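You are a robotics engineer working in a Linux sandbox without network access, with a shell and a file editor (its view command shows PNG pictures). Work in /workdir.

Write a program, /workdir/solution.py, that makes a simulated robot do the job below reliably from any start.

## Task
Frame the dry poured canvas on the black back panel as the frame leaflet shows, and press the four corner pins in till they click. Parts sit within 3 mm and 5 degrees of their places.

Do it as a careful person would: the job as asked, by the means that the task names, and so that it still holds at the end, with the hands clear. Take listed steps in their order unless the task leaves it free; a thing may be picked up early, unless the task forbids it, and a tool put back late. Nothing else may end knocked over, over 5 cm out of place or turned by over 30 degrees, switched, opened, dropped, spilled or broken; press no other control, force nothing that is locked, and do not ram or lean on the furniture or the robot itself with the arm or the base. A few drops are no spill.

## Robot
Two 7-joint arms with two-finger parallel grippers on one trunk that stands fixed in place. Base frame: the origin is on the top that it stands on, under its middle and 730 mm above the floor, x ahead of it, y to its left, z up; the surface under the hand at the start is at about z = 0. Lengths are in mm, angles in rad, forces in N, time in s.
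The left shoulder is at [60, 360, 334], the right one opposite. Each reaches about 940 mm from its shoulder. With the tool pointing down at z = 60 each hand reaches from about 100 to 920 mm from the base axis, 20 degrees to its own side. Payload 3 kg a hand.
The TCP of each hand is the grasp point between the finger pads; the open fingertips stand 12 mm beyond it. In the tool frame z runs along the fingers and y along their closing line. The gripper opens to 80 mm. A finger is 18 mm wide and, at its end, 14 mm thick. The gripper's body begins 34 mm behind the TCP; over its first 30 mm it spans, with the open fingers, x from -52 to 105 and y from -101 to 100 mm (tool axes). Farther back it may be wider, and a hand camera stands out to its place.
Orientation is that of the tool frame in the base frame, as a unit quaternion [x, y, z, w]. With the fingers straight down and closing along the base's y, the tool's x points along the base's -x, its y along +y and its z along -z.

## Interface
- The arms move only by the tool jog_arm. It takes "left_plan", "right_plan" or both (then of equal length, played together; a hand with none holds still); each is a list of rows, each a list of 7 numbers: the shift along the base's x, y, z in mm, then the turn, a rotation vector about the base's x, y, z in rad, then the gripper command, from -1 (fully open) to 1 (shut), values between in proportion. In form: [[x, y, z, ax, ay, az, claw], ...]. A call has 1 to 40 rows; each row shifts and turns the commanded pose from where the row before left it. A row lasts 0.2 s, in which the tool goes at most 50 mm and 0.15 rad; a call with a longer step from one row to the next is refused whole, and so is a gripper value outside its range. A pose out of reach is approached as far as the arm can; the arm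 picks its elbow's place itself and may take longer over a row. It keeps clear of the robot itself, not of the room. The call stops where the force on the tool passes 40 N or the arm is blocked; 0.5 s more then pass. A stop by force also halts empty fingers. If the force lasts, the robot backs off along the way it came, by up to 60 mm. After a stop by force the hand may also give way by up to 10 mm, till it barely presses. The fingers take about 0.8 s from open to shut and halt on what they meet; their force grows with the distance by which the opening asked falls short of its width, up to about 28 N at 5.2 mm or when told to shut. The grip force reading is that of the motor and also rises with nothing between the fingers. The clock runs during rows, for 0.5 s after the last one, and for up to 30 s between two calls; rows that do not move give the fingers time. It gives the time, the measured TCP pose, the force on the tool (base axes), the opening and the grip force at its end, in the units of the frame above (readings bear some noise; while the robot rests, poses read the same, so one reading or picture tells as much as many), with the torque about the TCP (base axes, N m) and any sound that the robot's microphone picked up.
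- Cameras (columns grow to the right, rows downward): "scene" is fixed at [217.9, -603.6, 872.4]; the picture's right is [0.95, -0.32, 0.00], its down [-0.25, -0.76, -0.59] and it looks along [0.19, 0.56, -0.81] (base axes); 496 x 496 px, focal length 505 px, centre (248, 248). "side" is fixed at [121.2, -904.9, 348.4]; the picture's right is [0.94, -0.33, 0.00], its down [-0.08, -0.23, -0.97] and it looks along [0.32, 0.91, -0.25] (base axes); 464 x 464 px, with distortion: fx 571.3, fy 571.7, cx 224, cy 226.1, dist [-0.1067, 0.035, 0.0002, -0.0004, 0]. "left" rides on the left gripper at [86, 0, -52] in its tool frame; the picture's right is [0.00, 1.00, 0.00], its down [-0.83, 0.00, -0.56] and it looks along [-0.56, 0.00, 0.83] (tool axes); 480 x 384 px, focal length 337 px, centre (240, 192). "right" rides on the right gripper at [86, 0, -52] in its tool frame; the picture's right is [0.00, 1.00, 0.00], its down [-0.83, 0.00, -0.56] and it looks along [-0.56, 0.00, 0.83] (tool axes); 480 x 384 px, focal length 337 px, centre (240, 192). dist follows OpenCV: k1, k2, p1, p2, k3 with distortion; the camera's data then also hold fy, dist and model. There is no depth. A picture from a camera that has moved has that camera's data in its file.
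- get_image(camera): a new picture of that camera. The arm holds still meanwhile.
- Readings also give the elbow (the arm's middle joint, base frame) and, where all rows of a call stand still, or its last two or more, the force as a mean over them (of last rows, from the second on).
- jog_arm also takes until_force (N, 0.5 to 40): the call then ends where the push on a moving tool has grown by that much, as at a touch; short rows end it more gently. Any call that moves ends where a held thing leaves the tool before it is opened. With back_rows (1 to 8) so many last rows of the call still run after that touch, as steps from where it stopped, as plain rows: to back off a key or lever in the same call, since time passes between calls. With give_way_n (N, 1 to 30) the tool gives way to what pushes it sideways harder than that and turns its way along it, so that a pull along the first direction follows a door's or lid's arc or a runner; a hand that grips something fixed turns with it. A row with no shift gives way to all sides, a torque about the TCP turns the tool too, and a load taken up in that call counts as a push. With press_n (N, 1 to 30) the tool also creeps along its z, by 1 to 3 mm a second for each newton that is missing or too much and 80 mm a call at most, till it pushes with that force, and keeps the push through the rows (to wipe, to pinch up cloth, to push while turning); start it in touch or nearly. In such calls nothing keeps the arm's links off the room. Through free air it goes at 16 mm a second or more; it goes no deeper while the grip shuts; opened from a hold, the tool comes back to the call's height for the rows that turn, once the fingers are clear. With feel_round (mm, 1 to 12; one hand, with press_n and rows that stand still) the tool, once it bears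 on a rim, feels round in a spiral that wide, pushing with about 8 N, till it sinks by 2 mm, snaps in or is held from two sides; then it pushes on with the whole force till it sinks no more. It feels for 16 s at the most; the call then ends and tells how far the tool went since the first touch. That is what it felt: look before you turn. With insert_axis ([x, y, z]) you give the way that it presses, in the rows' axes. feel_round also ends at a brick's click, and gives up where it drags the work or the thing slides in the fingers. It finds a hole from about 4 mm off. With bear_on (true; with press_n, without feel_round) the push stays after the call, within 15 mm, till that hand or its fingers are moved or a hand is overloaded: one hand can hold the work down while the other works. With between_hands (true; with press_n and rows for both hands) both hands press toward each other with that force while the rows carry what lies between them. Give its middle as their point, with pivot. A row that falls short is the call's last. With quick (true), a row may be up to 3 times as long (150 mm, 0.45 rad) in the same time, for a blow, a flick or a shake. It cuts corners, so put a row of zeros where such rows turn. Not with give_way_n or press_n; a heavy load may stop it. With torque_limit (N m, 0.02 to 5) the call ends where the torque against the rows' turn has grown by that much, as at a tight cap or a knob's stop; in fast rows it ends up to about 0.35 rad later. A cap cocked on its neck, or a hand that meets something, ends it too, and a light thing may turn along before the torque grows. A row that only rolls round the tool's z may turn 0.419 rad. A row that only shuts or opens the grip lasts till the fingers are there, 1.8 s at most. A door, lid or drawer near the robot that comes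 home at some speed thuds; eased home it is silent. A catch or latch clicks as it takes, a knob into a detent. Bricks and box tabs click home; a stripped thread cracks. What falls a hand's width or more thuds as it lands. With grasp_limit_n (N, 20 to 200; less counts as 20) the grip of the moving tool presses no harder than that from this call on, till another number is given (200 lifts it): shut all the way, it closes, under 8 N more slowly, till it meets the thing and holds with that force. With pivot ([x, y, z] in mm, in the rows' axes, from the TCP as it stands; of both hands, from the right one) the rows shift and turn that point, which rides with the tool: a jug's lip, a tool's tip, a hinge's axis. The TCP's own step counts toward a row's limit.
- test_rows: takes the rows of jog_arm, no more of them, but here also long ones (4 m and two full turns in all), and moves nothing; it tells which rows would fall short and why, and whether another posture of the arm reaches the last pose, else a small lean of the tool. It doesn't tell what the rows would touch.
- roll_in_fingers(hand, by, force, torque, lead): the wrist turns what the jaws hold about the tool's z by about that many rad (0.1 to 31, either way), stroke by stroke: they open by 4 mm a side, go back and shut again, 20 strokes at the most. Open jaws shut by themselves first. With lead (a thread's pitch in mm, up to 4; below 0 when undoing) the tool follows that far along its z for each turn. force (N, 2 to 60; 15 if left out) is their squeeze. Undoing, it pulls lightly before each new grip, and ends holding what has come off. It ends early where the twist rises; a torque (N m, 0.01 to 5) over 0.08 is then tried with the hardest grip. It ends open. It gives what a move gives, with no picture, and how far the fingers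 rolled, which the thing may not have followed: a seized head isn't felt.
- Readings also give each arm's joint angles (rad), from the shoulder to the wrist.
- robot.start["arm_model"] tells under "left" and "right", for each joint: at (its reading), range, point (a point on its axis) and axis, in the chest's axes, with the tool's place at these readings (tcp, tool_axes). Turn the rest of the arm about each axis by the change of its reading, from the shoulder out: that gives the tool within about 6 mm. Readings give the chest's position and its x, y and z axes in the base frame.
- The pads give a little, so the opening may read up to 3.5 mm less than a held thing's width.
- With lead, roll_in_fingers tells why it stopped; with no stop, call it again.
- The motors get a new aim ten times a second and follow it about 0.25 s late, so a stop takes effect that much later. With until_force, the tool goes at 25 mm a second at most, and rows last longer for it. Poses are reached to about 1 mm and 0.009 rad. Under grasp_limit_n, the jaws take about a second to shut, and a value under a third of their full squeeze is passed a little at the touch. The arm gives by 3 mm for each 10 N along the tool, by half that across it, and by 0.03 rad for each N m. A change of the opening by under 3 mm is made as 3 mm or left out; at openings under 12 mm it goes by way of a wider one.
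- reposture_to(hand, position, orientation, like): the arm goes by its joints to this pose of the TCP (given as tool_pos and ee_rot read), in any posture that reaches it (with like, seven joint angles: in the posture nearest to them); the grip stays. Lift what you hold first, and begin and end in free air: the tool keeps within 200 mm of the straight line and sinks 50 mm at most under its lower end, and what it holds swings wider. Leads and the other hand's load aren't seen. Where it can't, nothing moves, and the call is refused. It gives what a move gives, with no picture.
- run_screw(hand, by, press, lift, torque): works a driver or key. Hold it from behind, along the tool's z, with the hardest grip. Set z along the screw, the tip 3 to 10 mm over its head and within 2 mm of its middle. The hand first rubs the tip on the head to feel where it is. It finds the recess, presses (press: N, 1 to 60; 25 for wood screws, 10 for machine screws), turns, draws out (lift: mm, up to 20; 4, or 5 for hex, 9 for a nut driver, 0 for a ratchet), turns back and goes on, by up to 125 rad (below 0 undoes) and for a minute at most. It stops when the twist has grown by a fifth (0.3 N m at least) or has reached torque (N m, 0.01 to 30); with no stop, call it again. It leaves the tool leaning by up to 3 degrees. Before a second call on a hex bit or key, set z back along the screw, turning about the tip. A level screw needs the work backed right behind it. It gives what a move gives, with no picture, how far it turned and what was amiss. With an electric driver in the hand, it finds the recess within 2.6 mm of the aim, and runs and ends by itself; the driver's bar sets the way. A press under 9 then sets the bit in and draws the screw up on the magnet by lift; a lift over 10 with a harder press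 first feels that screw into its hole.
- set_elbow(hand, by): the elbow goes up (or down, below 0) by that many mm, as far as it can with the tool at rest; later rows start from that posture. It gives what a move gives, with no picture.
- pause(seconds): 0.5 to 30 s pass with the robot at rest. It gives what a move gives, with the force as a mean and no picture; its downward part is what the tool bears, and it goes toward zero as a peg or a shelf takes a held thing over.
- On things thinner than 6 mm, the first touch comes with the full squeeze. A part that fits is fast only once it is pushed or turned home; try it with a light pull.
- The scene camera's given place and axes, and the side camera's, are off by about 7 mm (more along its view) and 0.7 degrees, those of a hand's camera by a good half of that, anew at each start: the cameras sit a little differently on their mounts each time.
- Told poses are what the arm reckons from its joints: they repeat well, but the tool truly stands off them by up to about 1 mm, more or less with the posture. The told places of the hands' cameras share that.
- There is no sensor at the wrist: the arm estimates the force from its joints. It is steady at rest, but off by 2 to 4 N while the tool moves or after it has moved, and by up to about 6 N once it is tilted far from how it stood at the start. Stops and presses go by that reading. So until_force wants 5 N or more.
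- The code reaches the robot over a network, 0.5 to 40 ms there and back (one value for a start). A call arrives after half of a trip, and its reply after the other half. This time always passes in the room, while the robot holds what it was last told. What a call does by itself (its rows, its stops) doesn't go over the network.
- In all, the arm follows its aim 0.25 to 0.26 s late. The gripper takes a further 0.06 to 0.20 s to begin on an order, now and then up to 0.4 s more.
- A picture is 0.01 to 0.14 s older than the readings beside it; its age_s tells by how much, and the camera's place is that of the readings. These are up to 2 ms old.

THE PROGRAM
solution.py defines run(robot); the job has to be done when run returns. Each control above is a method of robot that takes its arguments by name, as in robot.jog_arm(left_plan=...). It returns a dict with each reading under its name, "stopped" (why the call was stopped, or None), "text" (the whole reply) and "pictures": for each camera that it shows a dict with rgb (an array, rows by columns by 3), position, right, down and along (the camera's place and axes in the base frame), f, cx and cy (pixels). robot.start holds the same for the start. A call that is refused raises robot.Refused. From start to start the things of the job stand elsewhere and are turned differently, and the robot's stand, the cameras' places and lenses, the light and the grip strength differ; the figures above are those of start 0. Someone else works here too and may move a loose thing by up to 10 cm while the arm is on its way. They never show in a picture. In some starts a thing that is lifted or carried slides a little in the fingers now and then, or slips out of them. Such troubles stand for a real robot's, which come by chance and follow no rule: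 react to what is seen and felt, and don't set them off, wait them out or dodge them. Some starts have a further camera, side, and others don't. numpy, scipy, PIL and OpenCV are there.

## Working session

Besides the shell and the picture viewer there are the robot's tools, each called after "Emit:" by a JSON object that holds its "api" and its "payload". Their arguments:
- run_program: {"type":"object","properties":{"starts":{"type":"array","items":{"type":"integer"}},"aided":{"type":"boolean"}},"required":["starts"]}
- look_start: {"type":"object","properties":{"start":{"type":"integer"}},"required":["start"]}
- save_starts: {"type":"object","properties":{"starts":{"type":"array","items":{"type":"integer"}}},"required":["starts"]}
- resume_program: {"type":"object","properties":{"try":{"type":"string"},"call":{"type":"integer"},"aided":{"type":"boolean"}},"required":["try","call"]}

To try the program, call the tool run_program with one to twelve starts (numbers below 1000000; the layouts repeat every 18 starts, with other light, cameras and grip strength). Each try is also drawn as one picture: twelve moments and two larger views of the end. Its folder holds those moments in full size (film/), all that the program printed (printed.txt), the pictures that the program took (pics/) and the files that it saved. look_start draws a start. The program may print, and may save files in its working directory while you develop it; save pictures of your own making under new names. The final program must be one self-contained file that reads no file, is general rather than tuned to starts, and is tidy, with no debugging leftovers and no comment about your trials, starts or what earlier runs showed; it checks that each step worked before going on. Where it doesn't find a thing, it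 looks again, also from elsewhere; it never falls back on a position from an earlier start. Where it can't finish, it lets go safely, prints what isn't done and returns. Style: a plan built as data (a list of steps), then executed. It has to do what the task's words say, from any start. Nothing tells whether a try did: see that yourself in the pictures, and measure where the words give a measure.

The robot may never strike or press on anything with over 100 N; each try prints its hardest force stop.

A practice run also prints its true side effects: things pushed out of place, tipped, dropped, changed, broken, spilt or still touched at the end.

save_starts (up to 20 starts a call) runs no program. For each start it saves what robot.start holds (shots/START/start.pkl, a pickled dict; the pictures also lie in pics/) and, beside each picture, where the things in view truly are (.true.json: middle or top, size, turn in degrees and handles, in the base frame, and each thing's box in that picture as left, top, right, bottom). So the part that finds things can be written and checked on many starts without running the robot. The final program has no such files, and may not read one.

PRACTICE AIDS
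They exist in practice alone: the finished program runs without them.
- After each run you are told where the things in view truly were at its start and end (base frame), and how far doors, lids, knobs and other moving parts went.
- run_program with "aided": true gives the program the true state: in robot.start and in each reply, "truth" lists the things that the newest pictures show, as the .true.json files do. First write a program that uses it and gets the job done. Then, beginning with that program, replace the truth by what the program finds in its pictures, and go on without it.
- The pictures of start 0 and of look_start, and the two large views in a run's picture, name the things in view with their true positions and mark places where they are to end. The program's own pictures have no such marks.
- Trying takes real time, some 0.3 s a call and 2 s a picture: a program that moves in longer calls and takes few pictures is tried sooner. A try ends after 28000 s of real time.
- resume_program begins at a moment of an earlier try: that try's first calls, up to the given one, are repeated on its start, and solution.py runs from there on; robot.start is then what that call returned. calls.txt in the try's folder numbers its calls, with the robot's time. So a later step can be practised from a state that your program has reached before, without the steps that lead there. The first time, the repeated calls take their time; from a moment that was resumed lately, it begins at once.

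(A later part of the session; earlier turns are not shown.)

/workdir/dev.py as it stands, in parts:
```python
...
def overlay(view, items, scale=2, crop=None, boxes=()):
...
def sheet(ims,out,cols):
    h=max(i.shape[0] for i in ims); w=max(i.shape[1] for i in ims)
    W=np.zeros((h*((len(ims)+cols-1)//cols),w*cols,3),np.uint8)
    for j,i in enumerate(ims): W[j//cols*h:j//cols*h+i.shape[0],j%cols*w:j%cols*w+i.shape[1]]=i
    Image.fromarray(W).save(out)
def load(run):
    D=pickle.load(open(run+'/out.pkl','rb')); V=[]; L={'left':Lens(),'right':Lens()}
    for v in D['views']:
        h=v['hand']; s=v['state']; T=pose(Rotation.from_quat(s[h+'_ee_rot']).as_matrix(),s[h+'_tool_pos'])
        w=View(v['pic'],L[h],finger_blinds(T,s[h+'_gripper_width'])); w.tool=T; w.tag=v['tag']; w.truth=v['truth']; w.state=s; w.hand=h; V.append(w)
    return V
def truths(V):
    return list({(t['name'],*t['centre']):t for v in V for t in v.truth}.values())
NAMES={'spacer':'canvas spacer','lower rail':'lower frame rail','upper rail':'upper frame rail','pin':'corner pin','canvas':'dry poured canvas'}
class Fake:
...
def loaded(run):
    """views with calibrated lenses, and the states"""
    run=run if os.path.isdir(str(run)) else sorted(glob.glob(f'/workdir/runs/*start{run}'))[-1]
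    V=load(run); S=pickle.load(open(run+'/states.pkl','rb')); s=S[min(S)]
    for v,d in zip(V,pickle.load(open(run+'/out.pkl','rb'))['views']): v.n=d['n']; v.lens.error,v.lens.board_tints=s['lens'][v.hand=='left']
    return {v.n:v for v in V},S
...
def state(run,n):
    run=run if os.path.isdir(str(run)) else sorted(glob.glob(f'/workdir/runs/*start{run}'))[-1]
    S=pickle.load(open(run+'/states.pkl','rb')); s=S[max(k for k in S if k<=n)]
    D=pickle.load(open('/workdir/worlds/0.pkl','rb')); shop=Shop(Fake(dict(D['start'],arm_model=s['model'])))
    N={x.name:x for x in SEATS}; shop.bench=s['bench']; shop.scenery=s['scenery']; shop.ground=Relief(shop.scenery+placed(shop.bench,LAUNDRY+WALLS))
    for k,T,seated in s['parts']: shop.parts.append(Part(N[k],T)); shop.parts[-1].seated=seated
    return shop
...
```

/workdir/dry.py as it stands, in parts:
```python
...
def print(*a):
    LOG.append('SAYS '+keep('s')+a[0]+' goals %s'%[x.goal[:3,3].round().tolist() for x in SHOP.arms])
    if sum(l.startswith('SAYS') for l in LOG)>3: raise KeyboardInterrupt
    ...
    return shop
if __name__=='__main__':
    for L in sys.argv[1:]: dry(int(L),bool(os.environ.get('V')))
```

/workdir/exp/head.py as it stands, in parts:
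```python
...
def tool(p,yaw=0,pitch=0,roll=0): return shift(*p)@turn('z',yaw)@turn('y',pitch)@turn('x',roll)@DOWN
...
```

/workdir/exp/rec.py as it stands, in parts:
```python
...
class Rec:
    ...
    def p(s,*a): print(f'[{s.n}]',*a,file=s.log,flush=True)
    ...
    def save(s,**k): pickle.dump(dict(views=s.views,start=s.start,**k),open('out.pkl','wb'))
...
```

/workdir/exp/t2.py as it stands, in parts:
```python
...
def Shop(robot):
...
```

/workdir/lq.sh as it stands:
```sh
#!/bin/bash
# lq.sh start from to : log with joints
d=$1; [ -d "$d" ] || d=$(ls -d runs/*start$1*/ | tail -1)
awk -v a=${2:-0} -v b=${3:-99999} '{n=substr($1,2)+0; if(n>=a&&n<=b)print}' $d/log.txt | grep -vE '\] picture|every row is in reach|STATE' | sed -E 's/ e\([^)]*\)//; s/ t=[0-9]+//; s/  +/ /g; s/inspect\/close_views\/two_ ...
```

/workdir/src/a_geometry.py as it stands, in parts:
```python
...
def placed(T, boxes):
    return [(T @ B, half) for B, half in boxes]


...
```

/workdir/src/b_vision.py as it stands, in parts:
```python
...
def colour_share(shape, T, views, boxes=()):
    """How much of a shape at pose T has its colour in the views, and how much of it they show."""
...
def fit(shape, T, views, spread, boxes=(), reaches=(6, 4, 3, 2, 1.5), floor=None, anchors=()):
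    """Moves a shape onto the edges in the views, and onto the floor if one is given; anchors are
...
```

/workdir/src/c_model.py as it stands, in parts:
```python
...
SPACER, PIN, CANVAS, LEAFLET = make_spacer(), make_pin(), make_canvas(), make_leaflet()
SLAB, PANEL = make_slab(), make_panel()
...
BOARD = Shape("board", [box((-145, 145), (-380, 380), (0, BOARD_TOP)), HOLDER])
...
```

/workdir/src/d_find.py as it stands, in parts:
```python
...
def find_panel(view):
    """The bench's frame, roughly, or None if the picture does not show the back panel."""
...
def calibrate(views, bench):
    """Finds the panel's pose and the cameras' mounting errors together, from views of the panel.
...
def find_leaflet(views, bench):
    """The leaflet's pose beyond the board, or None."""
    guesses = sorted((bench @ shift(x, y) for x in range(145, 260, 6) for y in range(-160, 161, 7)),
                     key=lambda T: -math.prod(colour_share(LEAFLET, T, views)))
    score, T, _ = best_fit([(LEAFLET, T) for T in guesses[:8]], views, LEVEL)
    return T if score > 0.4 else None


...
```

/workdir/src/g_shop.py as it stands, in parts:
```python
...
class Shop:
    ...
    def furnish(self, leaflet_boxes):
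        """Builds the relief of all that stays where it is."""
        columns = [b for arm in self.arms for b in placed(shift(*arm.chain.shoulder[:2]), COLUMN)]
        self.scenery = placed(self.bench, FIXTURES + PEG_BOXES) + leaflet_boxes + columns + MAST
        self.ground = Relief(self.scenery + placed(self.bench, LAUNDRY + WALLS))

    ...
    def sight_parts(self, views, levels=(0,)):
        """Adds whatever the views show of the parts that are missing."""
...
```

```bash
cd /workdir && rm -f v/a.png && (./lq.sh 184 216 226) | sed -E 's/ q\([^)]*\)//' | cut -c1-140; cat > /tmp/a.py <<'E'
import sys; sys.path.insert(0,'/workdir')
from dev import *
ims=[]
V,S=loaded(184)
ns=[n for n in V if 225<n<=268][-6:]
for n in ns:
    print(n,V[n].tag,[ (t['centre'],t['yaw'],t['tilt']) for t in V[n].truth if 'spacer' in t['name']])
    ims.append(V[n].rgb[::-1,::-1])
sheet(ims,'v/a.png',3)
E
python3 /tmp/a.py; cat src/b_vision.py
```

```text
[216] jog take/pass_to R1 p(172.4 172.4 57.6) F(-0.7 -0.9 -0.2) w31.9 
[217] # last_look spacer 0.78 [-0.3 0.4 0. 0. -0. -0. ] te[0.7 0.2 0.8] tilt 0
[218] jog take R2 p(172.4 172.5 42.6) F(0.6 0.7 0.3) w31.9 
[219] jog take/touch {'until_force': 8} R6 p(172.4 172.1 25.8) F(-0.6 -0.9 -0.6) w31.9 
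[220] jog take/set_gap R3 p(172.4 172.0 25.6) F(-0.6 -0.9 -0.4) w19.2 
[221] jog take R3 p(172.4 172.5 38.0) F(-1.1 -1.2 -1.3) w19.2 
[222] jog take R4 p(172.1 171.9 62.3) F(-0.3 0.2 -1.0) w19.2 
[223] # look_at_load spacer 0.70 [-0.1 0.6 -0.2 -0.7 -0.6 -0.2] te[0.5 0.5 0.5] tilt 0
[225] rep seat/pass_to/swing R0 p(222.7 172.6 112.9) F(-1.6 -0.9 -0.4) w0.0 stopped: the held thing left the tool
[225] # SAYS Trying again: the right arm stopped short (stopped: the held thing left the tool
[226] jog recover/set_gap R3 p(222.6 172.6 112.8) F(-1.5 -0.9 -0.4) w8.1 
244 search/two_views [([313.0, -52.0, 34.0], -90.0, 0), ([221.0, 177.0, 48.0], -86.0, 19)]
248 search/two_views [([313.0, -52.0, 34.0], -90.0, 0), ([221.0, 177.0, 48.0], -86.0, 19)]
252 search/two_views [([313.0, -52.0, 34.0], -90.0, 0), ([221.0, 177.0, 48.0], -86.0, 19)]
256 search/two_views [([313.0, -52.0, 34.0], -90.0, 0), ([221.0, 177.0, 48.0], -86.0, 19)]
264 inspect/close_views/two_views [([313.0, -52.0, 34.0], -90.0, 0), ([221.0, 177.0, 48.0], -86.0, 19)]
268 inspect/close_views/two_views [([313.0, -52.0, 34.0], -90.0, 0), ([221.0, 177.0, 48.0], -86.0, 19)]


# ---------------------------------------------------------------------------------------------
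# Shapes, pictures, and the fit of a shape's outline to pictures.
# ---------------------------------------------------------------------------------------------

class Shape:
    """A rigid thing: the boxes it fills, its straight edges and its round pieces along z."""

    def __init__(self, name, boxes, colour=None, long_axis=0, rounding=0.3):
        self.name, self.boxes, self.colour = name, boxes, colour
        self.long_axis, self.rounding = long_axis, rounding
        self.edges, self.lathes, self.rings = np.zeros((0, 4, 3)), [], []
        corners = np.array([apply(B, s * half) for B, half in boxes for s in (-1, 1)])
        self.size = np.ptp(corners, axis=0)
        self.core = np.concatenate([apply(B, lattice(np.maximum(half - 3, 0), max(half) / 5))
                                    for B, half in boxes])
        self.skin = skin(boxes, max(8, max(self.size) / 25))

    def add_edge(self, start, way, normal_a, normal_b, spacing):
        length = np.linalg.norm(way)
        if length > 5:
            shares = np.linspace(1.5, length - 1.5, max(2, int(length / spacing))) / length
            rows = [(start + s * way, way / length, normal_a, normal_b) for s in shares]
            self.edges = np.concatenate([self.edges, rows])

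    def add_prism(self, outline, half_width, y=0.0, spacing=4.0):
        """Adds an anticlockwise (x, z) outline that is drawn out along y."""
        corners = np.array([(x, y, z) for x, z in outline], float)
        ways = np.roll(corners, -1, 0) - corners
        normals = unit(ways[:, [2, 1, 0]] * [1, 0, -1])
        side = np.array([0, 1.0, 0])
        for k, corner in enumerate(corners):
            for s in (-side, side):
                self.add_edge(corner + half_width * s, ways[k], normals[k], s, spacing)
            if ways[k] @ normals[k - 1] < 0:
                self.add_edge(corner - half_width * side, 2 * half_width * side, normals[k - 1],
                              normals[k], spacing if half_width > 20 else spacing / 2)
        return self

    def add_blocks(self, boxes, spacing=4.0):
        for B, (a, b, c) in boxes:
            x, y, z = B[:3, 3]
            self.add_prism([(x - a, z - c), (x + a, z - c), (x + a, z + c), (x - a, z + c)], b, y, spacing)
        return self

    def outline(self, eye):
        """Points on the edges that face the eye, and the edges' directions, in the own frame."""
        at, way, normal_a, normal_b = self.edges.transpose(1, 0, 2)
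        sight = unit(eye - at)
        seen = np.maximum((sight * normal_a).sum(1), (sight * normal_b).sum(1)) > 0.03
        pieces = [(at[seen], way[seen])]
        pieces += [piece for lathe in self.lathes for piece in lathe_outline(eye, *lathe)]
        for centre, radius, facing in self.rings:
            if unit(eye - centre)[2] * facing > 0.4:
                out, along = circle(12)
                pieces.append((centre + radius * out, along))
        at, way = (np.concatenate(column) for column in zip(*pieces))
        seen = ~hidden(eye, at, self.boxes, -self.rounding)
        return at[seen], way[seen]


def lattice(half, spacing):
    """Points that fill a box about the origin."""
    lines = [np.linspace(-h, h, math.ceil(2 * h / spacing) + 1) for h in half]
    return np.stack(np.meshgrid(*lines), -1).reshape(-1, len(half))


def skin(boxes, spacing):
    """Points on the faces of the boxes."""
    clouds = []
    for B, half in boxes:
        points = lattice(half, spacing)
        clouds.append(apply(B, points[(abs(points) > half - 1e-6).any(1)]))
    return np.concatenate(clouds)


def circle(count):
    a = np.arange(count) * 2 * np.pi / count
    return np.c_[np.cos(a), np.sin(a), 0 * a], np.c_[-np.sin(a), np.cos(a), 0 * a]


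def lathe_outline(eye, foot, profile, spacing=1.5):
    """The outline of a round piece, given from below as (radius, height) pairs."""
    eye = eye - foot
    away, bearing = math.hypot(eye[0], eye[1]), math.atan2(eye[1], eye[0])
    profile = np.array(profile, float)
    ways = np.diff(profile, axis=0)
    normals = unit(ways[:, ::-1] * [1, -1])
    for (r, z), way, normal in zip(profile, ways, normals):
        length = np.linalg.norm(way)
        if normal[0] > 0.5 and length > 1.5:
            cosine = (normal[0] * r + normal[1] * (z - eye[2])) / (normal[0] * max(away, 1e-6))
            if abs(cosine) < 0.98:
                count = max(2, int(length / spacing))
                radius, height = (np.outer((np.arange(count) + 0.5) / count, way) + (r, z)).T
                for a in (bearing - math.acos(cosine), bearing + math.acos(cosine)):
                    out = np.array([math.cos(a), math.sin(a), 0])
                    yield (foot + np.outer(radius, out) + np.outer(height, UP),
                           np.tile((way[0] * out + way[1] * UP) / length, (count, 1)))
    for k in range(1, len(ways)):
        r, z = profile[k]
        if ways[k] @ normals[k - 1] < 0:
            out, along = circle(max(12, int(2 * np.pi * r / spacing)))
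            sight = unit(eye - r * out - z * UP)
            before, after = ((sight * (n[0] * out + n[1] * UP)).sum(1) for n in normals[k - 1:k + 1])
            rim = before * after < 0
            yield foot + r * out[rim] + z * UP, along[rim]


def tints(rgb):
    """The logarithms of red and of blue over green."""
    return np.log((rgb[..., [0, 2]] + 3) / (rgb[..., 1:2] + 3))


# Each colour is told by its tints, taken against those of the wooden board, and its lightness.

def white(red, blue, light):
    return ramp(np.hypot(red + 0.09, (blue - 0.2) / 2), 0.09, 0.05) * ramp(light, 0.3, 0.5)


def brown(red, blue, light):
    return ramp(red + 0.45 * blue, 0.03, 0.08) * ramp(blue, 0.25, 0.15) * ramp(light, 0.05, 0.12)


def brass(red, blue, light):
    return ramp(red + 0.45 * blue, -0.025, -0.08) * ramp(red, -0.06, -0.01) * ramp(light, 0.05, 0.12)


def painted(red, blue, light):
    return np.maximum(ramp(blue, 0.3, 0.45), ramp(red, -0.18, -0.28)) * ramp(light, 0.1, 0.2)


def black(red, blue, light):
    return ramp(light, 0.75, 0.55)


class View:
    """A picture with the pose of its camera (x right, y down, z along the view)."""

    def __init__(self, picture, lens, blinds):
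        self.rgb = np.asarray(picture["rgb"])[..., :3].astype(np.float32)
        self.smooth = cv2.GaussianBlur(self.rgb, (0, 0), 0.7)
        axes = np.array([picture["right"], picture["down"], picture["along"]], float).T
        self.told = pose(Rotation.from_matrix(axes).as_matrix(), picture["position"])
        self.f, self.centre = picture["f"], np.array([picture["cx"], picture["cy"]]) - 0.5
        self.size = np.array(self.rgb.shape[1::-1])
        self.lens, self.blinds, self.layers = lens, list(blinds), {}

    @property
    def camera(self):
        return self.told @ self.lens.error

    @property
    def eye(self):
        return self.camera[:3, 3]

    def mask(self, colour):
        """How surely each pixel has that colour."""
        if colour not in self.layers:
            red, blue = np.moveaxis(tints(self.smooth) - self.lens.board_tints, -1, 0)
            grey = self.smooth.mean(2)
            self.layers[colour] = colour(red, blue, grey / np.percentile(grey, 70)).astype(np.float32)
        return self.layers[colour]

    def slopes(self, colour):
        """The picture's gradients. Brass shines, so its edges are taken from its yellowness."""
        key = "yellowness" if colour is brass else "rgb"
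        if key not in self.layers:
            image = self.smooth
            if colour is brass:
                yellowness = np.clip(1 - (image[..., 2] + 4) / (image[..., 0] + 4), 0, 0.8)
                image = np.dstack([200 * yellowness, 0.3 * image.mean(2), 20 * self.mask(brass)])
            self.layers[key] = [cv2.Scharr(image, -1, dx, 1 - dx, scale=1 / 32) for dx in (1, 0)]
        return self.layers[key]

    def project(self, points):
        local = apply(inverse(self.camera), points)
        return self.f * local[..., :2] / np.maximum(local[..., 2:], 1) + self.centre

    def shows(self, points, boxes=()):
        pixels = self.project(points)
        seen = ((pixels >= 3) & (pixels <= self.size - 4)).all(1)
        seen[seen] = ~hidden(self.eye, points[seen], self.blinds + list(boxes))
        return seen

    def drawn(self, shape, T, boxes=()):
        """The visible outline of a shape at pose T: points, their pixels and normals in the
        picture, and which of them lie on lengthwise edges."""
        at, way = shape.outline(apply(inverse(T), self.eye))
        at = apply(T, at)
        seen = self.shows(at, boxes)
        at, way = at[seen], way[seen]
        pixels = self.project(at)
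        normals = unit(self.project(at + 0.1 * way @ T[:3, :3].T) - pixels)[:, ::-1] * [1, -1]
        return at, pixels, normals, abs(way[:, shape.long_axis]) > 0.99

    def nearest_edges(self, pixels, normals, reach, colour):
        """How far along each normal the best edge lies, in pixels, and how strong it is."""
        steps = np.arange(-math.ceil(2 * reach) - 1, math.ceil(2 * reach) + 2) / 2
        alongs = normals[:, ::-1] * [1, -1]
        grid = (pixels[:, None, None] + steps[:, None, None] * normals[:, None, None]
                + np.array([-1.2, 0, 1.2])[:, None] * alongs[:, None, None]).reshape(len(pixels), -1, 2)
        gx, gy = (sampled(g, grid).reshape(len(pixels), -1, 3, 3).mean(2) for g in self.slopes(colour))
        nx, ny = normals.T[:, :, None, None]
        strength = np.linalg.norm(gx * nx + gy * ny, axis=2)
        skew = np.linalg.norm(gy * nx - gx * ny, axis=2)[:, 1:-1]
        low, mid, high = strength[:, :-2], strength[:, 1:-1], strength[:, 2:]
        clean = np.where((mid >= low) & (mid > high), np.maximum(mid - skew, 0), 0)
        best = (np.sqrt(clean) * np.exp(-0.5 * (steps[1:-1] / reach) ** 2)).argmax(1)
        low, mid, high, clean = (a[np.arange(len(pixels)), best] for a in (low, mid, high, clean))
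        fine = (low - high) / np.minimum(low - 2 * mid + high, -1e-6) / 4
        return steps[1:-1][best] + np.clip(fine, -0.25, 0.25), clean

    def edge_equations(self, shape, T, reach, boxes=(), drift=(0, 0)):
        """Outline points, their pixels per mm of shift, their misfits with weights, their normals
        and which of them lie on lengthwise edges, with the outline moved by drift pixels."""
        at, pixels, normals, lengthwise = self.drawn(shape, T, boxes)
        if not len(at):
            return at, at, np.zeros(0), np.zeros(0), normals, lengthwise
        misfit, strength = self.nearest_edges(pixels + drift, normals, reach, shape.colour)
        local = apply(inverse(self.camera), at)
        depth = local[:, 2:]
        slope = np.c_[normals, -(normals * local[:, :2]).sum(1, keepdims=True) / depth] * self.f / depth
        weight = ramp(strength, 1, 7) / (1 + (misfit / (0.3 * reach)) ** 2)
        return at, slope @ self.camera[:3, :3].T, misfit, weight, normals, lengthwise


def sampled(image, pixels):
    """An image's values at a grid of pixels."""
    return cv2.remap(image, pixels.astype(np.float32), None, cv2.INTER_LINEAR,
                     borderMode=cv2.BORDER_REPLICATE)


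def motion_rows(at, slope, T):
    """Pixels per unit of a twist in the frame T."""
    local = slope @ T[:3, :3]
    return np.c_[local, np.cross(apply(inverse(T), at), local)]


def stiffness(spread):
    return 1 / (np.array(spread, float) * [1, 1, 1, *[np.pi / 180] * 3] + 1e-6) ** 2


def colour_share(shape, T, views, boxes=()):
    """How much of a shape at pose T has its colour in the views, and how much of it they show."""
    core, values = apply(T, shape.core), []
    shown = np.zeros(len(core), bool)
    for view in views:
        seen = view.shows(core, boxes)
        shown |= seen
        if seen.any():
            values += list(sampled(view.mask(shape.colour), view.project(core[seen])[None])[0])
    return (float(np.mean(values)) if values else 0.0), float(shown.mean())


def footing(shape, T, floor):
    """How far a shape hovers over the floor (below 0: sinks into it), and the point that tells."""
    points = apply(T, shape.skin)
    over_low, over_high = (points[:, 2] - floor.under(points, margin) for margin in (-2, 2))
    k = over_low.argmin() if over_low.min() < 0 else over_high.argmin()
    return min(over_low.min(), max(over_high.min(), 0)), points[k]


def fit(shape, T, views, spread, boxes=(), reaches=(6, 4, 3, 2, 1.5), floor=None, anchors=()):
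    """Moves a shape onto the edges in the views, and onto the floor if one is given; anchors are
    points of it that keep their distance from the eye. Spread is the doubt about T along its own
    axes, in mm and degrees; the views may disagree by a pixel or two. Gives a score from 0 to 1
    for how well the views bear it out, and the pose."""
    first, drifts = T, np.zeros((len(views), 2))
    prior = np.r_[stiffness(spread), np.full(drifts.size, 5.0 if len(views) > 1 else 1e6)]
    for reach in reaches:
        found = [view.edge_equations(shape, T, reach, boxes, drift) for view, drift in zip(views, drifts)]
        at, slope, misfit, weight, normals, lengthwise = zip(*found)
        at, slope, misfit, weight, lengthwise = map(np.concatenate, (at, slope, misfit, weight, lengthwise))
        if len(at) < 12:
            return 0.0, T
        rows = np.c_[motion_rows(at, slope, T), block_diag(*normals)]
        normal = rows.T * weight @ rows + np.diag(prior)
        pull = rows.T @ (weight * misfit) - prior * np.r_[untwist(inverse(first) @ T), drifts.ravel()]
        ties = [(*footing(shape, T, floor), UP, 6)] if floor else []
        for anchor in anchors:
            point, sight = apply(T, anchor), unit(apply(first, anchor) - views[0].eye)
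            ties.append((sight @ (point - apply(first, anchor)), point, sight, 150))
        for gap, point, way, strength in ties:
            (row,) = motion_rows(point[None], way[None], T)
            normal[:6, :6] += strength * np.outer(row, row)
            pull[:6] -= strength * row * gap
        step = np.linalg.solve(normal, pull)
        T, drifts = T @ twist(step[:6]), drifts + step[6:].reshape(-1, 2)
    on_edge = (abs(misfit) < 1) & (weight > 0.08)
    score = math.sqrt(math.prod((on_edge[k].sum() + 1) / (k.sum() + 4) for k in (lengthwise, ~lengthwise)))
    if shape.colour:
        score *= ramp(colour_share(shape, T, views, boxes)[0], 0.1, 0.4 if shape.colour is painted else 0.75)
    if floor:
        score *= ramp(abs(footing(shape, T, floor)[0]), 10, 1.5)
    return float(score), T


def best_fit(guesses, views, spread, boxes=(), reaches=(8, 5, 3), floor=None):
    """Tries (shape, pose) guesses and refines the likeliest. Gives (score, pose, shape)."""
    tried = sorted(((*fit(shape, T, views, spread, boxes, reaches, floor), shape) for shape, T in guesses),
                   key=lambda t: -t[0])
    return max(((*fit(shape, T, views, spread, boxes, floor=floor), shape) for _, T, shape in tried[:3]),
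               key=lambda t: t[0])


def rectangles(views, colour, size, z, cell, count, boxes=()):
    """Looks for level rectangles of one colour at about height z. Gives their poses, best first."""
    eyes = np.array([view.eye for view in views])
    axes = np.array([view.camera[:3, 2] for view in views])
    aims = eyes[:, :2] + axes[:, :2] * (z - eyes[:, 2:]) / np.minimum(axes[:, 2:], -0.5)
    middle = (aims.min(0) + aims.max(0)) / 2
    half = int((np.linalg.norm(aims - middle, axis=1) + 0.85 * (eyes[:, 2] - z)).max() / cell)
    flat = lattice((half, half), 1).reshape(2 * half + 1, -1, 2) * cell + middle
    ground = np.dstack([flat, np.full(flat.shape[:2], z)])
    sums = np.zeros((*flat.shape[:2], 4), np.float32)
    for view in views:
        pixels = view.project(ground)
        coarse = view.shows(ground[::3, ::3].reshape(-1, 3), boxes).reshape(len(ground[::3]), -1)
        seen = np.kron(coarse, np.ones((3, 3), bool))[:len(flat), :len(flat)]
        image = sampled(view.smooth, pixels)
        gx, gy = (cv2.Scharr(image, -1, dx, 1 - dx, scale=1 / 32) for dx in (1, 0))
        energy = (gx * gx + gy * gy).sum(2) + 30
        sums += seen[..., None] * np.dstack([(gy * gy - gx * gx).sum(2) / energy, -2 * (gx * gy).sum(2) / energy,
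                                             sampled(view.mask(colour), pixels), np.ones_like(energy)])
    features = sums[..., :3] / np.maximum(sums[..., 3:], 1)
    length, width = (int(s / cell / 2) for s in size)
    best = np.zeros((*flat.shape[:2], 2), np.float32)
    for yaw in np.arange(0, 90 if length == width else 180, 500 / size[0]):
        spin = cv2.getRotationMatrix2D((half, half), yaw, 1)
        cosine, sine, filled = cv2.split(cv2.warpAffine(features, spin, features.shape[:2]))
        along = cosine * math.cos(math.radians(2 * yaw)) + sine * math.sin(math.radians(2 * yaw))
        sides = cv2.blur(cv2.dilate(np.maximum(along, 0), np.ones((3, 1))), (2 * length + 1, 1))
        ends = cv2.blur(cv2.dilate(np.maximum(-along, 0), np.ones((1, 5))), (1, 2 * width + 1))
        score = (np.sqrt(np.maximum(np.roll(sides, width, 0) * np.roll(sides, -width, 0), 0))
                 * (0.6 + np.roll(ends, length, 1) + np.roll(ends, -length, 1))
                 * cv2.blur(filled, (2 * length + 1, 2 * width - 1)) ** 2)
        score = cv2.warpAffine(score, spin, score.shape, flags=cv2.WARP_INVERSE_MAP)
        better = score > best[..., 0]
        best[better, 0], best[better, 1] = score[better], yaw
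    found = []
    while len(found) < count and best[..., 0].max() > 0.03:
        peak = np.unravel_index(best[..., 0].argmax(), flat.shape[:2])
        found.append(shift(*ground[peak]) @ turn("z", best[peak][1]))
        near = (abs(apply(inverse(found[-1]), ground)[..., :2]) < np.multiply(size, 0.3) + (0, 4)).all(2)
        best[near] = 0
    return found
```

View /workdir/v/a.png

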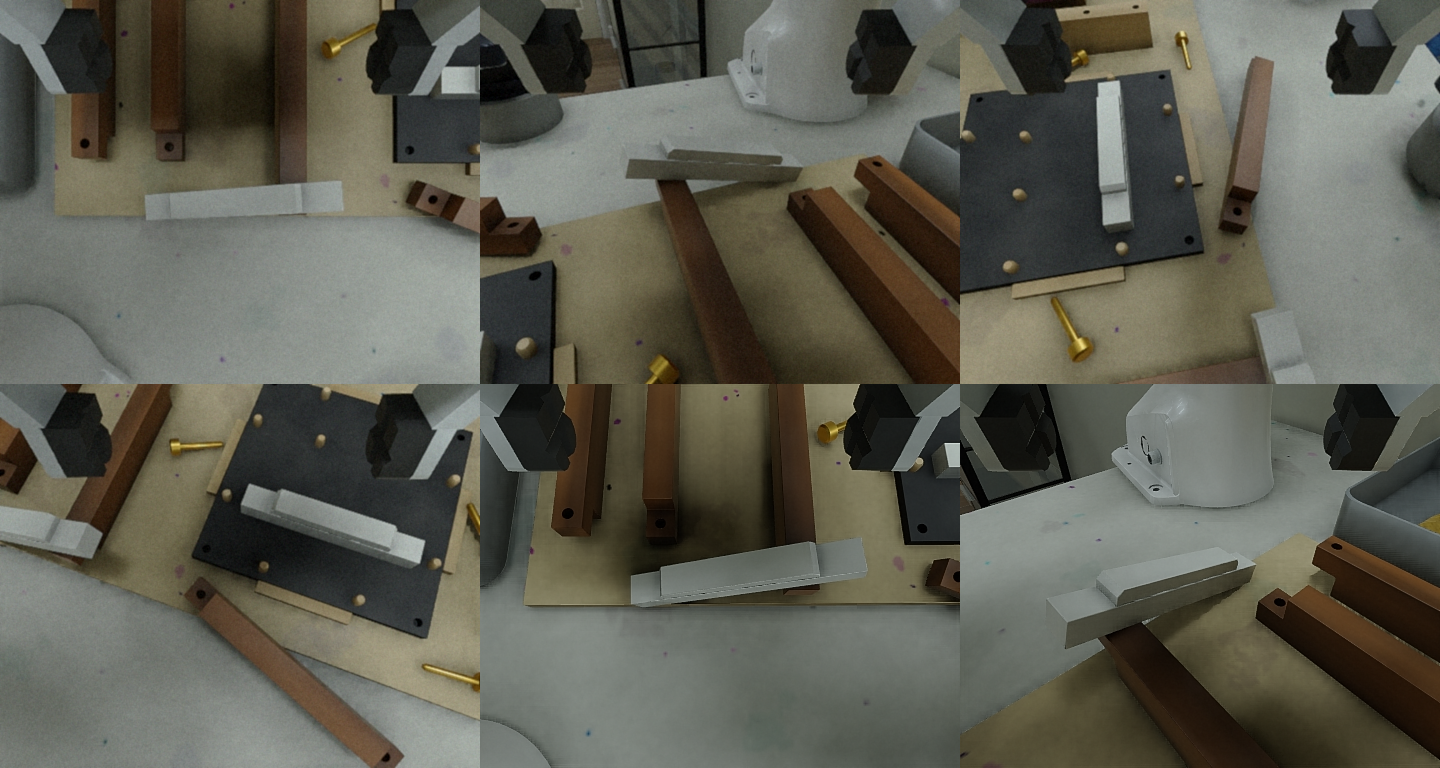

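```bash
cd /workdir && grep -h -o "HARDEST.*" runs/034*/log.txt | cut -c1-150 | sort | uniq -c | head; grep -h "^\[129\]" runs/034_start184/log.txt | cut -c150-600; for r in 020_start205 030_start187 032_start187 033_start196; do grep -B3 "stopped.*left the tool" runs/$r/log.txt | grep -v -E "picture|test|SAYS|look_at" | sed -E 's/ q\([^)]*\) e\([^)]*\)//' | cut -c1-130; done; ls runs | tr '\n' ' '; du -sh runs; df -h /workdir | tail -1
```

```text
t hand): the force on the tool passed its limit at 40 N (the readings are from after the stop); the commanded pose is now the measured one
 from after the stop); the commanded pose is now the measured one).
[58] # LAND 0.0
[59] jog one/seat_bar/go/travel  t=154 L23 p(229.8 -70.2 101.3) F(0.1 -0.2 0.0) w0.0 stopped in row 13 (left hand): the held thing
[386] jog seat  t=825 L1 p(333.2 225.0 89.9) F(-0.4 -0.8 -1.2) w19.8 
[387] rep seat/swing  t=826 L0 p(310.8 160.1 119.9) F(-0.2 -1.1 -0.5) w0.0 stopped (left hand): the held thing left the tool; the 
[95] jog take/touch {'until_force': 8} t=123 L6 p(242.8 -232.3 36.2) F(0.8 1.0 0.4) w32.1 
[96] jog take/set_gap  t=124 L3 p(242.8 -232.3 36.1) F(1.0 0.9 0.7) w19.2 
[97] jog take  t=126 L4 p(242.8 -232.1 48.4) F(1.0 -0.4 -0.9) w19.2 
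[98] jog take  t=127 L4 p(242.5 -232.0 73.4) F(0.6 -0.5 -0.8) w0.0 stopped in row 4 (left hand): the held thing left the tool; the
[324] jog seat  t=438 L2 p(336.8 183.1 115.6) F(0.7 -0.5 -1.6) w19.7 
[325] rep seat/swing  t=441 L0 p(450.9 49.2 115.5) F(1.5 0.7 -1.4) w19.4 
[326] jog seat  t=442 L2 p(450.6 49.4 90.3) F(1.4 1.3 -0.5) w0.0 stopped in row 2 (left hand): the held thing left the tool; the c
--
[615] jog seat  t=870 L4 p(270.3 -325.2 117.1) F(1.4 -0.4 0.0) w0.0 stopped in row 4 (left hand): the held thing left the tool; th
002_start11 003_start11 005_start0 005_start1 006_start12 007_start180 007_start181 007_start182 007_start183 007_start184 007_start185 007_start188 007_start189 007_start190 007_start192 007_start194 007_start197 008_start11 009_start11 010_start14 011_start14 012_start14 013_start14 014_start14 015_start198 016_start198 017_start186 017_start187 017_start191 017_start193 017_start195 017_start196 018_start182 019_start182 020_start205 021_start213 022_start213 023_start213 024_start214 025_start214 026_start214 027_start214 028_start214 029_start187 029_start189 030_start187 031_start196 032_start180 032_start187 032_start188 032_start193 032_start196 032_start197 033_start182 033_start187 033_start189 033_start193 033_start196 033_start197 034_start181 034_start184 034_start185 034_start191 034_start192 034_start195 3.1G	runs
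/dev/vda        252G  4.6G   77G   6% /
```

```bash
cd /workdir && cp -r src /tmp/src_bak4 && cat > /tmp/cases.py <<'E'
# list the runs that have states (calibrated) and the survey / search views in them
import sys; sys.path.insert(0,'/workdir')
from dev import *
for run in sorted(glob.glob('runs/*')):
    if not os.path.exists(run+'/out.pkl'): continue
    try: D=pickle.load(open(run+'/out.pkl','rb'))
    except Exception as e: print(run,'bad'); continue
    tags=collections.Counter(v['tag'].split('/')[0] if 'search' not in v['tag'] else 'search' for v in D['views'])
    print(run[5:],'L%d'%(int(run.split('start')[1])%18),os.path.exists(run+'/states.pkl'),tags.get('survey',0),tags.get('search',0),len(D['views']))
E
python3 /tmp/cases.py | column -c 200; ls worlds; ls *.py
```

```text
0.pkl
1.pkl
10.pkl
11.pkl
12.pkl
13.pkl
14.pkl
15.pkl
16.pkl
17.pkl
2.pkl
3.pkl
4.pkl
5.pkl
6.pkl
7.pkl
8.pkl
9.pkl
dev.py
dry.py
explore_head.py
montage.py
show.py
solution.pybash: column: command not found
Traceback (most recent call last):
  File "/tmp/cases.py", line 8, in <module>
    tags=collections.Counter(v['tag'].split('/')[0] if 'search' not in v['tag'] else 'search' for v in D['views'])
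                                                                                                       ~^^^^^^^^^
TypeError: list indices must be integers or slices, not str
```

```bash
cd /workdir && sed -i "s/^    tags=/    if not isinstance(D,dict) or not D.get('views'): continue\n    tags=/" /tmp/cases.py && python3 /tmp/cases.py 2>&1 | paste - - - | cut -c1-150; ls /tmp/*.py | tr '\n' ' '
```

```text
005_start0 L0 False 12 0 21	005_start1 L1 False 12 0 21	006_start12 L12 False 0 0 25
007_start180 L0 False 6 0 15	007_start181 L1 False 6 0 15	007_start182 L2 False 6 0 15
007_start183 L3 False 6 0 15	007_start184 L4 False 6 0 15	007_start185 L5 False 6 0 15
007_start188 L8 False 6 0 15	007_start189 L9 False 6 0 15	007_start190 L10 False 6 0 15
007_start192 L12 False 6 0 15	007_start194 L14 False 6 0 15	007_start197 L17 False 6 0 15
008_start11 L11 False 0 0 20	010_start14 L14 False 0 0 22	011_start14 L14 False 0 0 39
012_start14 L14 False 0 0 6	014_start14 L14 False 0 0 25	015_start198 L0 False 6 0 17
016_start198 L0 False 6 0 17	017_start186 L6 False 17 0 17	017_start187 L7 False 17 0 17
017_start191 L11 False 17 0 17	017_start193 L13 False 17 0 17	017_start195 L15 False 17 0 17
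017_start196 L16 False 17 0 17	019_start182 L2 False 0 0 5	020_start205 L7 True 17 0 21
021_start213 L15 True 17 0 52	024_start214 L16 True 17 143 320	025_start214 L16 True 0 0 5
026_start214 L16 True 0 28 154	027_start214 L16 True 0 0 28	029_start187 L7 True 17 8 64
029_start189 L9 True 17 393 467	030_start187 L7 True 0 4 62	032_start180 L0 True 17 0 173
032_start187 L7 True 17 2 29	032_start188 L8 True 17 0 211	032_start193 L13 True 17 0 50
032_start196 L16 True 17 0 24	032_start197 L17 True 17 0 42	033_start182 L2 True 17 0 26
033_start187 L7 True 17 0 101	033_start189 L9 True 17 34 148	033_start193 L13 True 17 4 121
033_start196 L16 True 17 102 208	033_start197 L17 True 17 0 21	034_start181 L1 True 17 2 133
034_start184 L4 True 17 46 96	034_start185 L5 True 17 8 139	034_start191 L11 True 17 4 143
034_start192 L12 True 17 26 93	034_start195 L15 True 17 0 86	
/tmp/a.py /tmp/a1.py /tmp/a2.py /tmp/a3.py /tmp/a4.py /tmp/a5.py /tmp/b.py /tmp/b1.py /tmp/b2.py /tmp/c1.py /tmp/cal.py /tmp/cases.py /tmp/col.py /tmp/d1.py /tmp/dims.py /tmp/dims2.py /tmp/furn.py /tmp/lay.py /tmp/m.py /tmp/mkworld.py /tmp/mos.py /tmp/p1.py /tmp/p2.py /tmp/p3.py /tmp/p4.py /tmp/p5.py /tmp/p6.py /tmp/p7.py /tmp/p8.py /tmp/s1.py /tmp/st.py /tmp/t1.py /tmp/t2.py /tmp/t3.py /tmp/t4.py /tmp/top.py /tmp/tr.py /tmp/tri.py /tmp/v1.py 
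```

```bash
cd /workdir && rm -f v/a.png && grep -h "# last_look" runs/03[2-4]*/log.txt | awk '{s=($4=="rail")?$5:$4; if($4=="lower"||$4=="upper")s=$6; else s=$5; if(s+0<0.5)print}' | cut -c1-130 | head -30; cat > /tmp/a.py <<'E'
import sys; sys.path.insert(0,'/workdir')
from dev import *
V,S=loaded(191)
shop=state(191,660)
v=V[665]; p=min(shop.parts,key=lambda p:math.dist(p.place,v.tool[:3,3]))
print(p.place, colour_share(p.shape,p.T,[v]))
Image.fromarray(overlay(v,[(p.shape,p.T)],1.5).astype(np.uint8)).save('v/a.png')
E
python3 /tmp/a.py
```

```text
[689] # last_look upper rail 0.39 [-1.   0.4  0.   0.   0.   0. ] true-est [1.7 1.8 0.1] tilt 0
[192] # last_look canvas 0.47 [-0.6 -0.2 -0.   0.   0.   0.2] true-est [0.2 0.2 0.7] tilt 0
[233] # last_look canvas 0.44 [ 0.6  0.3 -0.   0.   0.  -0.3] true-est [ 0.2  0.4 -0.6] tilt 0
[676] # last_look pin 0.48 [-0.  -0.1  0.2  0.3  0.  -0. ] true-est [0.4 0.2 0.3] tilt 65
[241] # last_look canvas 0.29 [ 1.1 -0.5 -0.   0.   0.  -0.8] true-est [-0.2 -0.7 -0.8] tilt 5
[337] # last_look canvas 0.26 [ 0.1 -1.5 -0.   0.   0.  -0.2] true-est [-0.5 -0.9 -3.1] tilt 5
[503] # last_look canvas 0.36 [-1.3  0.  -0.   0.   0.  -0.3] true-est [ 4.9 -1.8 -3.3] tilt 5
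[544] # last_look canvas 0.47 [ 0.  -0.5  0.  -0.   0.  -1.1] true-est [ 0.2  0.1 -0.9] tilt 5
[274] # last_look canvas 0.38 [ 0.4 -0.1 -0.  -0.   0.  -0.1] true-est [-1.1 -1.4  0.2] tilt 4
[695] # last_look pin 0.00 [0. 0. 0. 0. 0. 0.] true-est [-0.3 -0.8 -0. ] tilt 83
[241] # last_look pin 0.00 [0. 0. 0. 0. 0. 0.] true-est [ 0.5  0.2 -0.2] tilt 83
[665] # last_look upper rail 0.23 [-0.3 -0.4 -0.   0.  -0.   0. ] true-est [0.5 0.8 0.6] tilt 0
[266] # last_look pin 0.00 [0. 0. 0. 0. 0. 0.] true-est [ 0.4 -0.1 -0.6] tilt 83
[297] # last_look pin 0.00 [0. 0. 0. 0. 0. 0.] true-est [ 0.5 -0.2 -0.5] tilt 83
[331] # last_look pin 0.00 [0. 0. 0. 0. 0. 0.] true-est [ 0.6 -0.1 -0.2] tilt 83
[370] # last_look pin 0.00 [0. 0. 0. 0. 0. 0.] true-est [ 0.3  0.  -0.1] tilt 83
[402] # last_look pin 0.00 [0. 0. 0. 0. 0. 0.] true-est [ 0.5 -0.2 -0.9] tilt 83
[497] # last_look pin 0.00 [0. 0. 0. 0. 0. 0.] true-est [ 0.3 -0.1 -0.7] tilt 83
[549] # last_look pin 0.00 [0. 0. 0. 0. 0. 0.] true-est [ 0.3  0.1 -0.3] tilt 83
[291] # last_look lower rail 0.49 [ 0.  -0.1  0.  -0.  -0.   0. ] true-est [-0.8  0.7  0.1] tilt 0
[444] # last_look lower rail 0.46 [ 0.  -0.1 -0.   0.  -0.   0.1] true-est [-0.6  0.5  0.1] tilt 0
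[559] # last_look lower rail 0.45 [ 0.   0.  -0.   0.  -0.   0.1] true-est [-0.8  0.2  0.2] tilt 0
[273. 173.  29.] (1.0, 0.8863636363636364)
```

View /workdir/v/a.png

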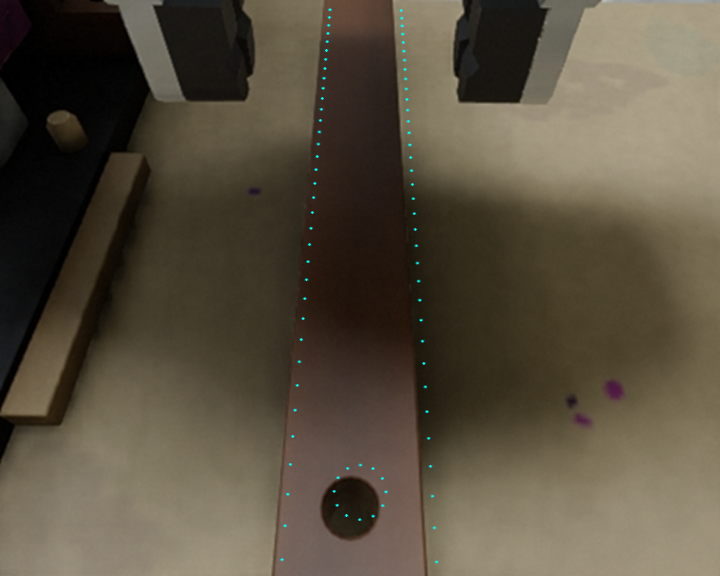

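```bash
cd /workdir && cat > /tmp/vt.py <<'E'
# vision regression: survey views and drop cases
import sys; sys.path.insert(0,'/workdir')
from dev import *
def report(shop,V,parts):
    tr=truths(V); out=[]
    for p in parts:
        ts=[t for t in tr if t['name']==NAMES[p.shape.name]]
        e=min((math.dist(t['centre'],p.place) for t in ts),default=999)
        out.append('%s%s%.2f/%.0f'%('' if e<6 else '!!',p.shape.name[0],p.score,e))
    return ' '.join(out)
_s=sighted
def sighted2(*a,**k):
    r=_s(*a,**k)
    for s,p in r: p.score=s
    return r
Shop.sight_parts.__globals__['sighted']=sighted2
def survey_case(run):
    V=load(run)[:17]; D=pickle.load(open(run+'/out.pkl','rb'))
    shop=Shop(Fake(D['start'])); shop.bench=find_panel(V[0])
    of_panel=V[1:5]+V[9:13]; of_leaflet=[V[5],V[13]]; of_board=[V[0]]+V[6:9]+V[14:17]
    bench,ag=calibrate(of_panel,shop.bench); shop.bench=fit(BOARD,bench,of_board,(0,0,0,0,0,1),placed(bench,PANEL.boxes))[1]
    leaflet=find_leaflet(of_leaflet,shop.bench); shop.furnish(placed(leaflet,LEAFLET.boxes))
    t=time.process_time(); shop.sight_parts(of_board+of_leaflet)
    print(run[5:],'L%d'%(int(run.split('start')[1])%18),len(shop.parts),'%.0fs'%(time.process_time()-t),report(shop,V,shop.parts),flush=True)
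if __name__=='__main__':
    for r in sys.argv[1:]: survey_case('runs/'+r)
E
R1="017_start186 032_start187 034_start191 033_start193 034_start195 033_start196 032_start180"; R2="032_start188 033_start189 033_start197 033_start182 034_start181 034_start184 034_start185 034_start192"; (OMP_NUM_THREADS=1 python3 /tmp/vt.py $R1 > /tmp/o1.txt 2>&1 &  OMP_NUM_THREADS=1 python3 /tmp/vt.py $R2 > /tmp/o2.txt 2>&1; wait); cat /tmp/o1.txt /tmp/o2.txt | tee /tmp/vt_before.txt
```

```text
017_start186 L6 11 42s c0.77/1 u0.92/1 u0.89/1 l0.87/1 l0.85/1 s0.76/2 !!s0.56/6 p0.82/1 p0.81/2 p0.73/1 p0.71/2
032_start187 L7 11 32s c0.84/1 u0.97/1 u0.92/1 l0.89/1 l0.88/0 s0.87/1 s0.76/1 p0.82/1 p0.76/2 p0.75/2 p0.72/2
034_start191 L11 11 34s c0.84/1 u0.92/1 u0.91/1 l0.87/1 l0.85/1 s0.86/1 s0.85/0 p0.92/1 p0.78/1 p0.74/1 p0.71/1
033_start193 L13 11 33s c0.84/1 u0.95/1 u0.93/1 l0.87/1 l0.85/1 s0.90/1 s0.86/1 p0.89/0 p0.85/1 p0.79/1 p0.74/2
034_start195 L15 11 33s c0.84/1 u0.96/1 u0.93/0 l0.90/1 l0.87/1 s0.88/1 s0.85/1 p0.92/1 p0.90/2 p0.89/1 p0.82/2
033_start196 L16 11 37s c0.84/2 u0.96/1 u0.94/1 l0.90/1 l0.89/1 s0.88/2 s0.80/2 p0.80/1 p0.75/2 p0.75/2 p0.71/4
032_start180 L0 11 34s c0.82/1 u0.95/1 l0.92/1 l0.85/1 u0.83/0 s0.89/1 s0.82/1 p0.84/1 p0.82/1 p0.81/1 p0.75/1
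032_start188 L8 11 38s c0.86/1 u0.91/1 u0.91/1 l0.88/1 l0.85/1 s0.87/1 s0.85/2 p0.89/1 p0.88/1 p0.87/1 p0.74/1
033_start189 L9 11 33s c0.80/1 u0.94/1 u0.93/1 l0.91/1 l0.87/1 s0.80/2 s0.77/2 p0.81/1 p0.79/2 p0.78/2 p0.72/2
033_start197 L17 11 35s c0.84/2 u0.94/2 l0.90/2 l0.88/1 u0.88/2 s0.87/2 s0.85/2 p0.91/2 p0.91/2 p0.90/1 p0.90/2
033_start182 L2 11 33s c0.84/1 u0.95/1 u0.93/1 l0.92/1 l0.91/1 s0.92/1 s0.85/1 p0.81/1 p0.78/1 p0.75/2 p0.73/2
034_start181 L1 11 36s c0.81/0 u0.95/1 u0.92/1 l0.92/1 l0.89/1 s0.91/1 s0.88/1 p0.94/1 p0.91/1 p0.86/1 p0.72/2
034_start184 L4 11 41s c0.83/1 u0.93/1 l0.90/1 u0.89/1 l0.88/1 s0.91/2 s0.85/1 p0.93/1 p0.89/1 p0.83/2 p0.82/1
034_start185 L5 11 35s c0.84/1 u0.91/1 l0.90/1 l0.90/1 u0.85/1 s0.85/1 s0.84/2 p0.86/2 p0.86/2 p0.82/1 p0.81/1
034_start192 L12 11 35s c0.72/1 l0.92/0 u0.92/1 u0.91/1 l0.88/1 s0.88/0 s0.88/1 p0.91/0 p0.88/1 p0.87/1 p0.86/2
```

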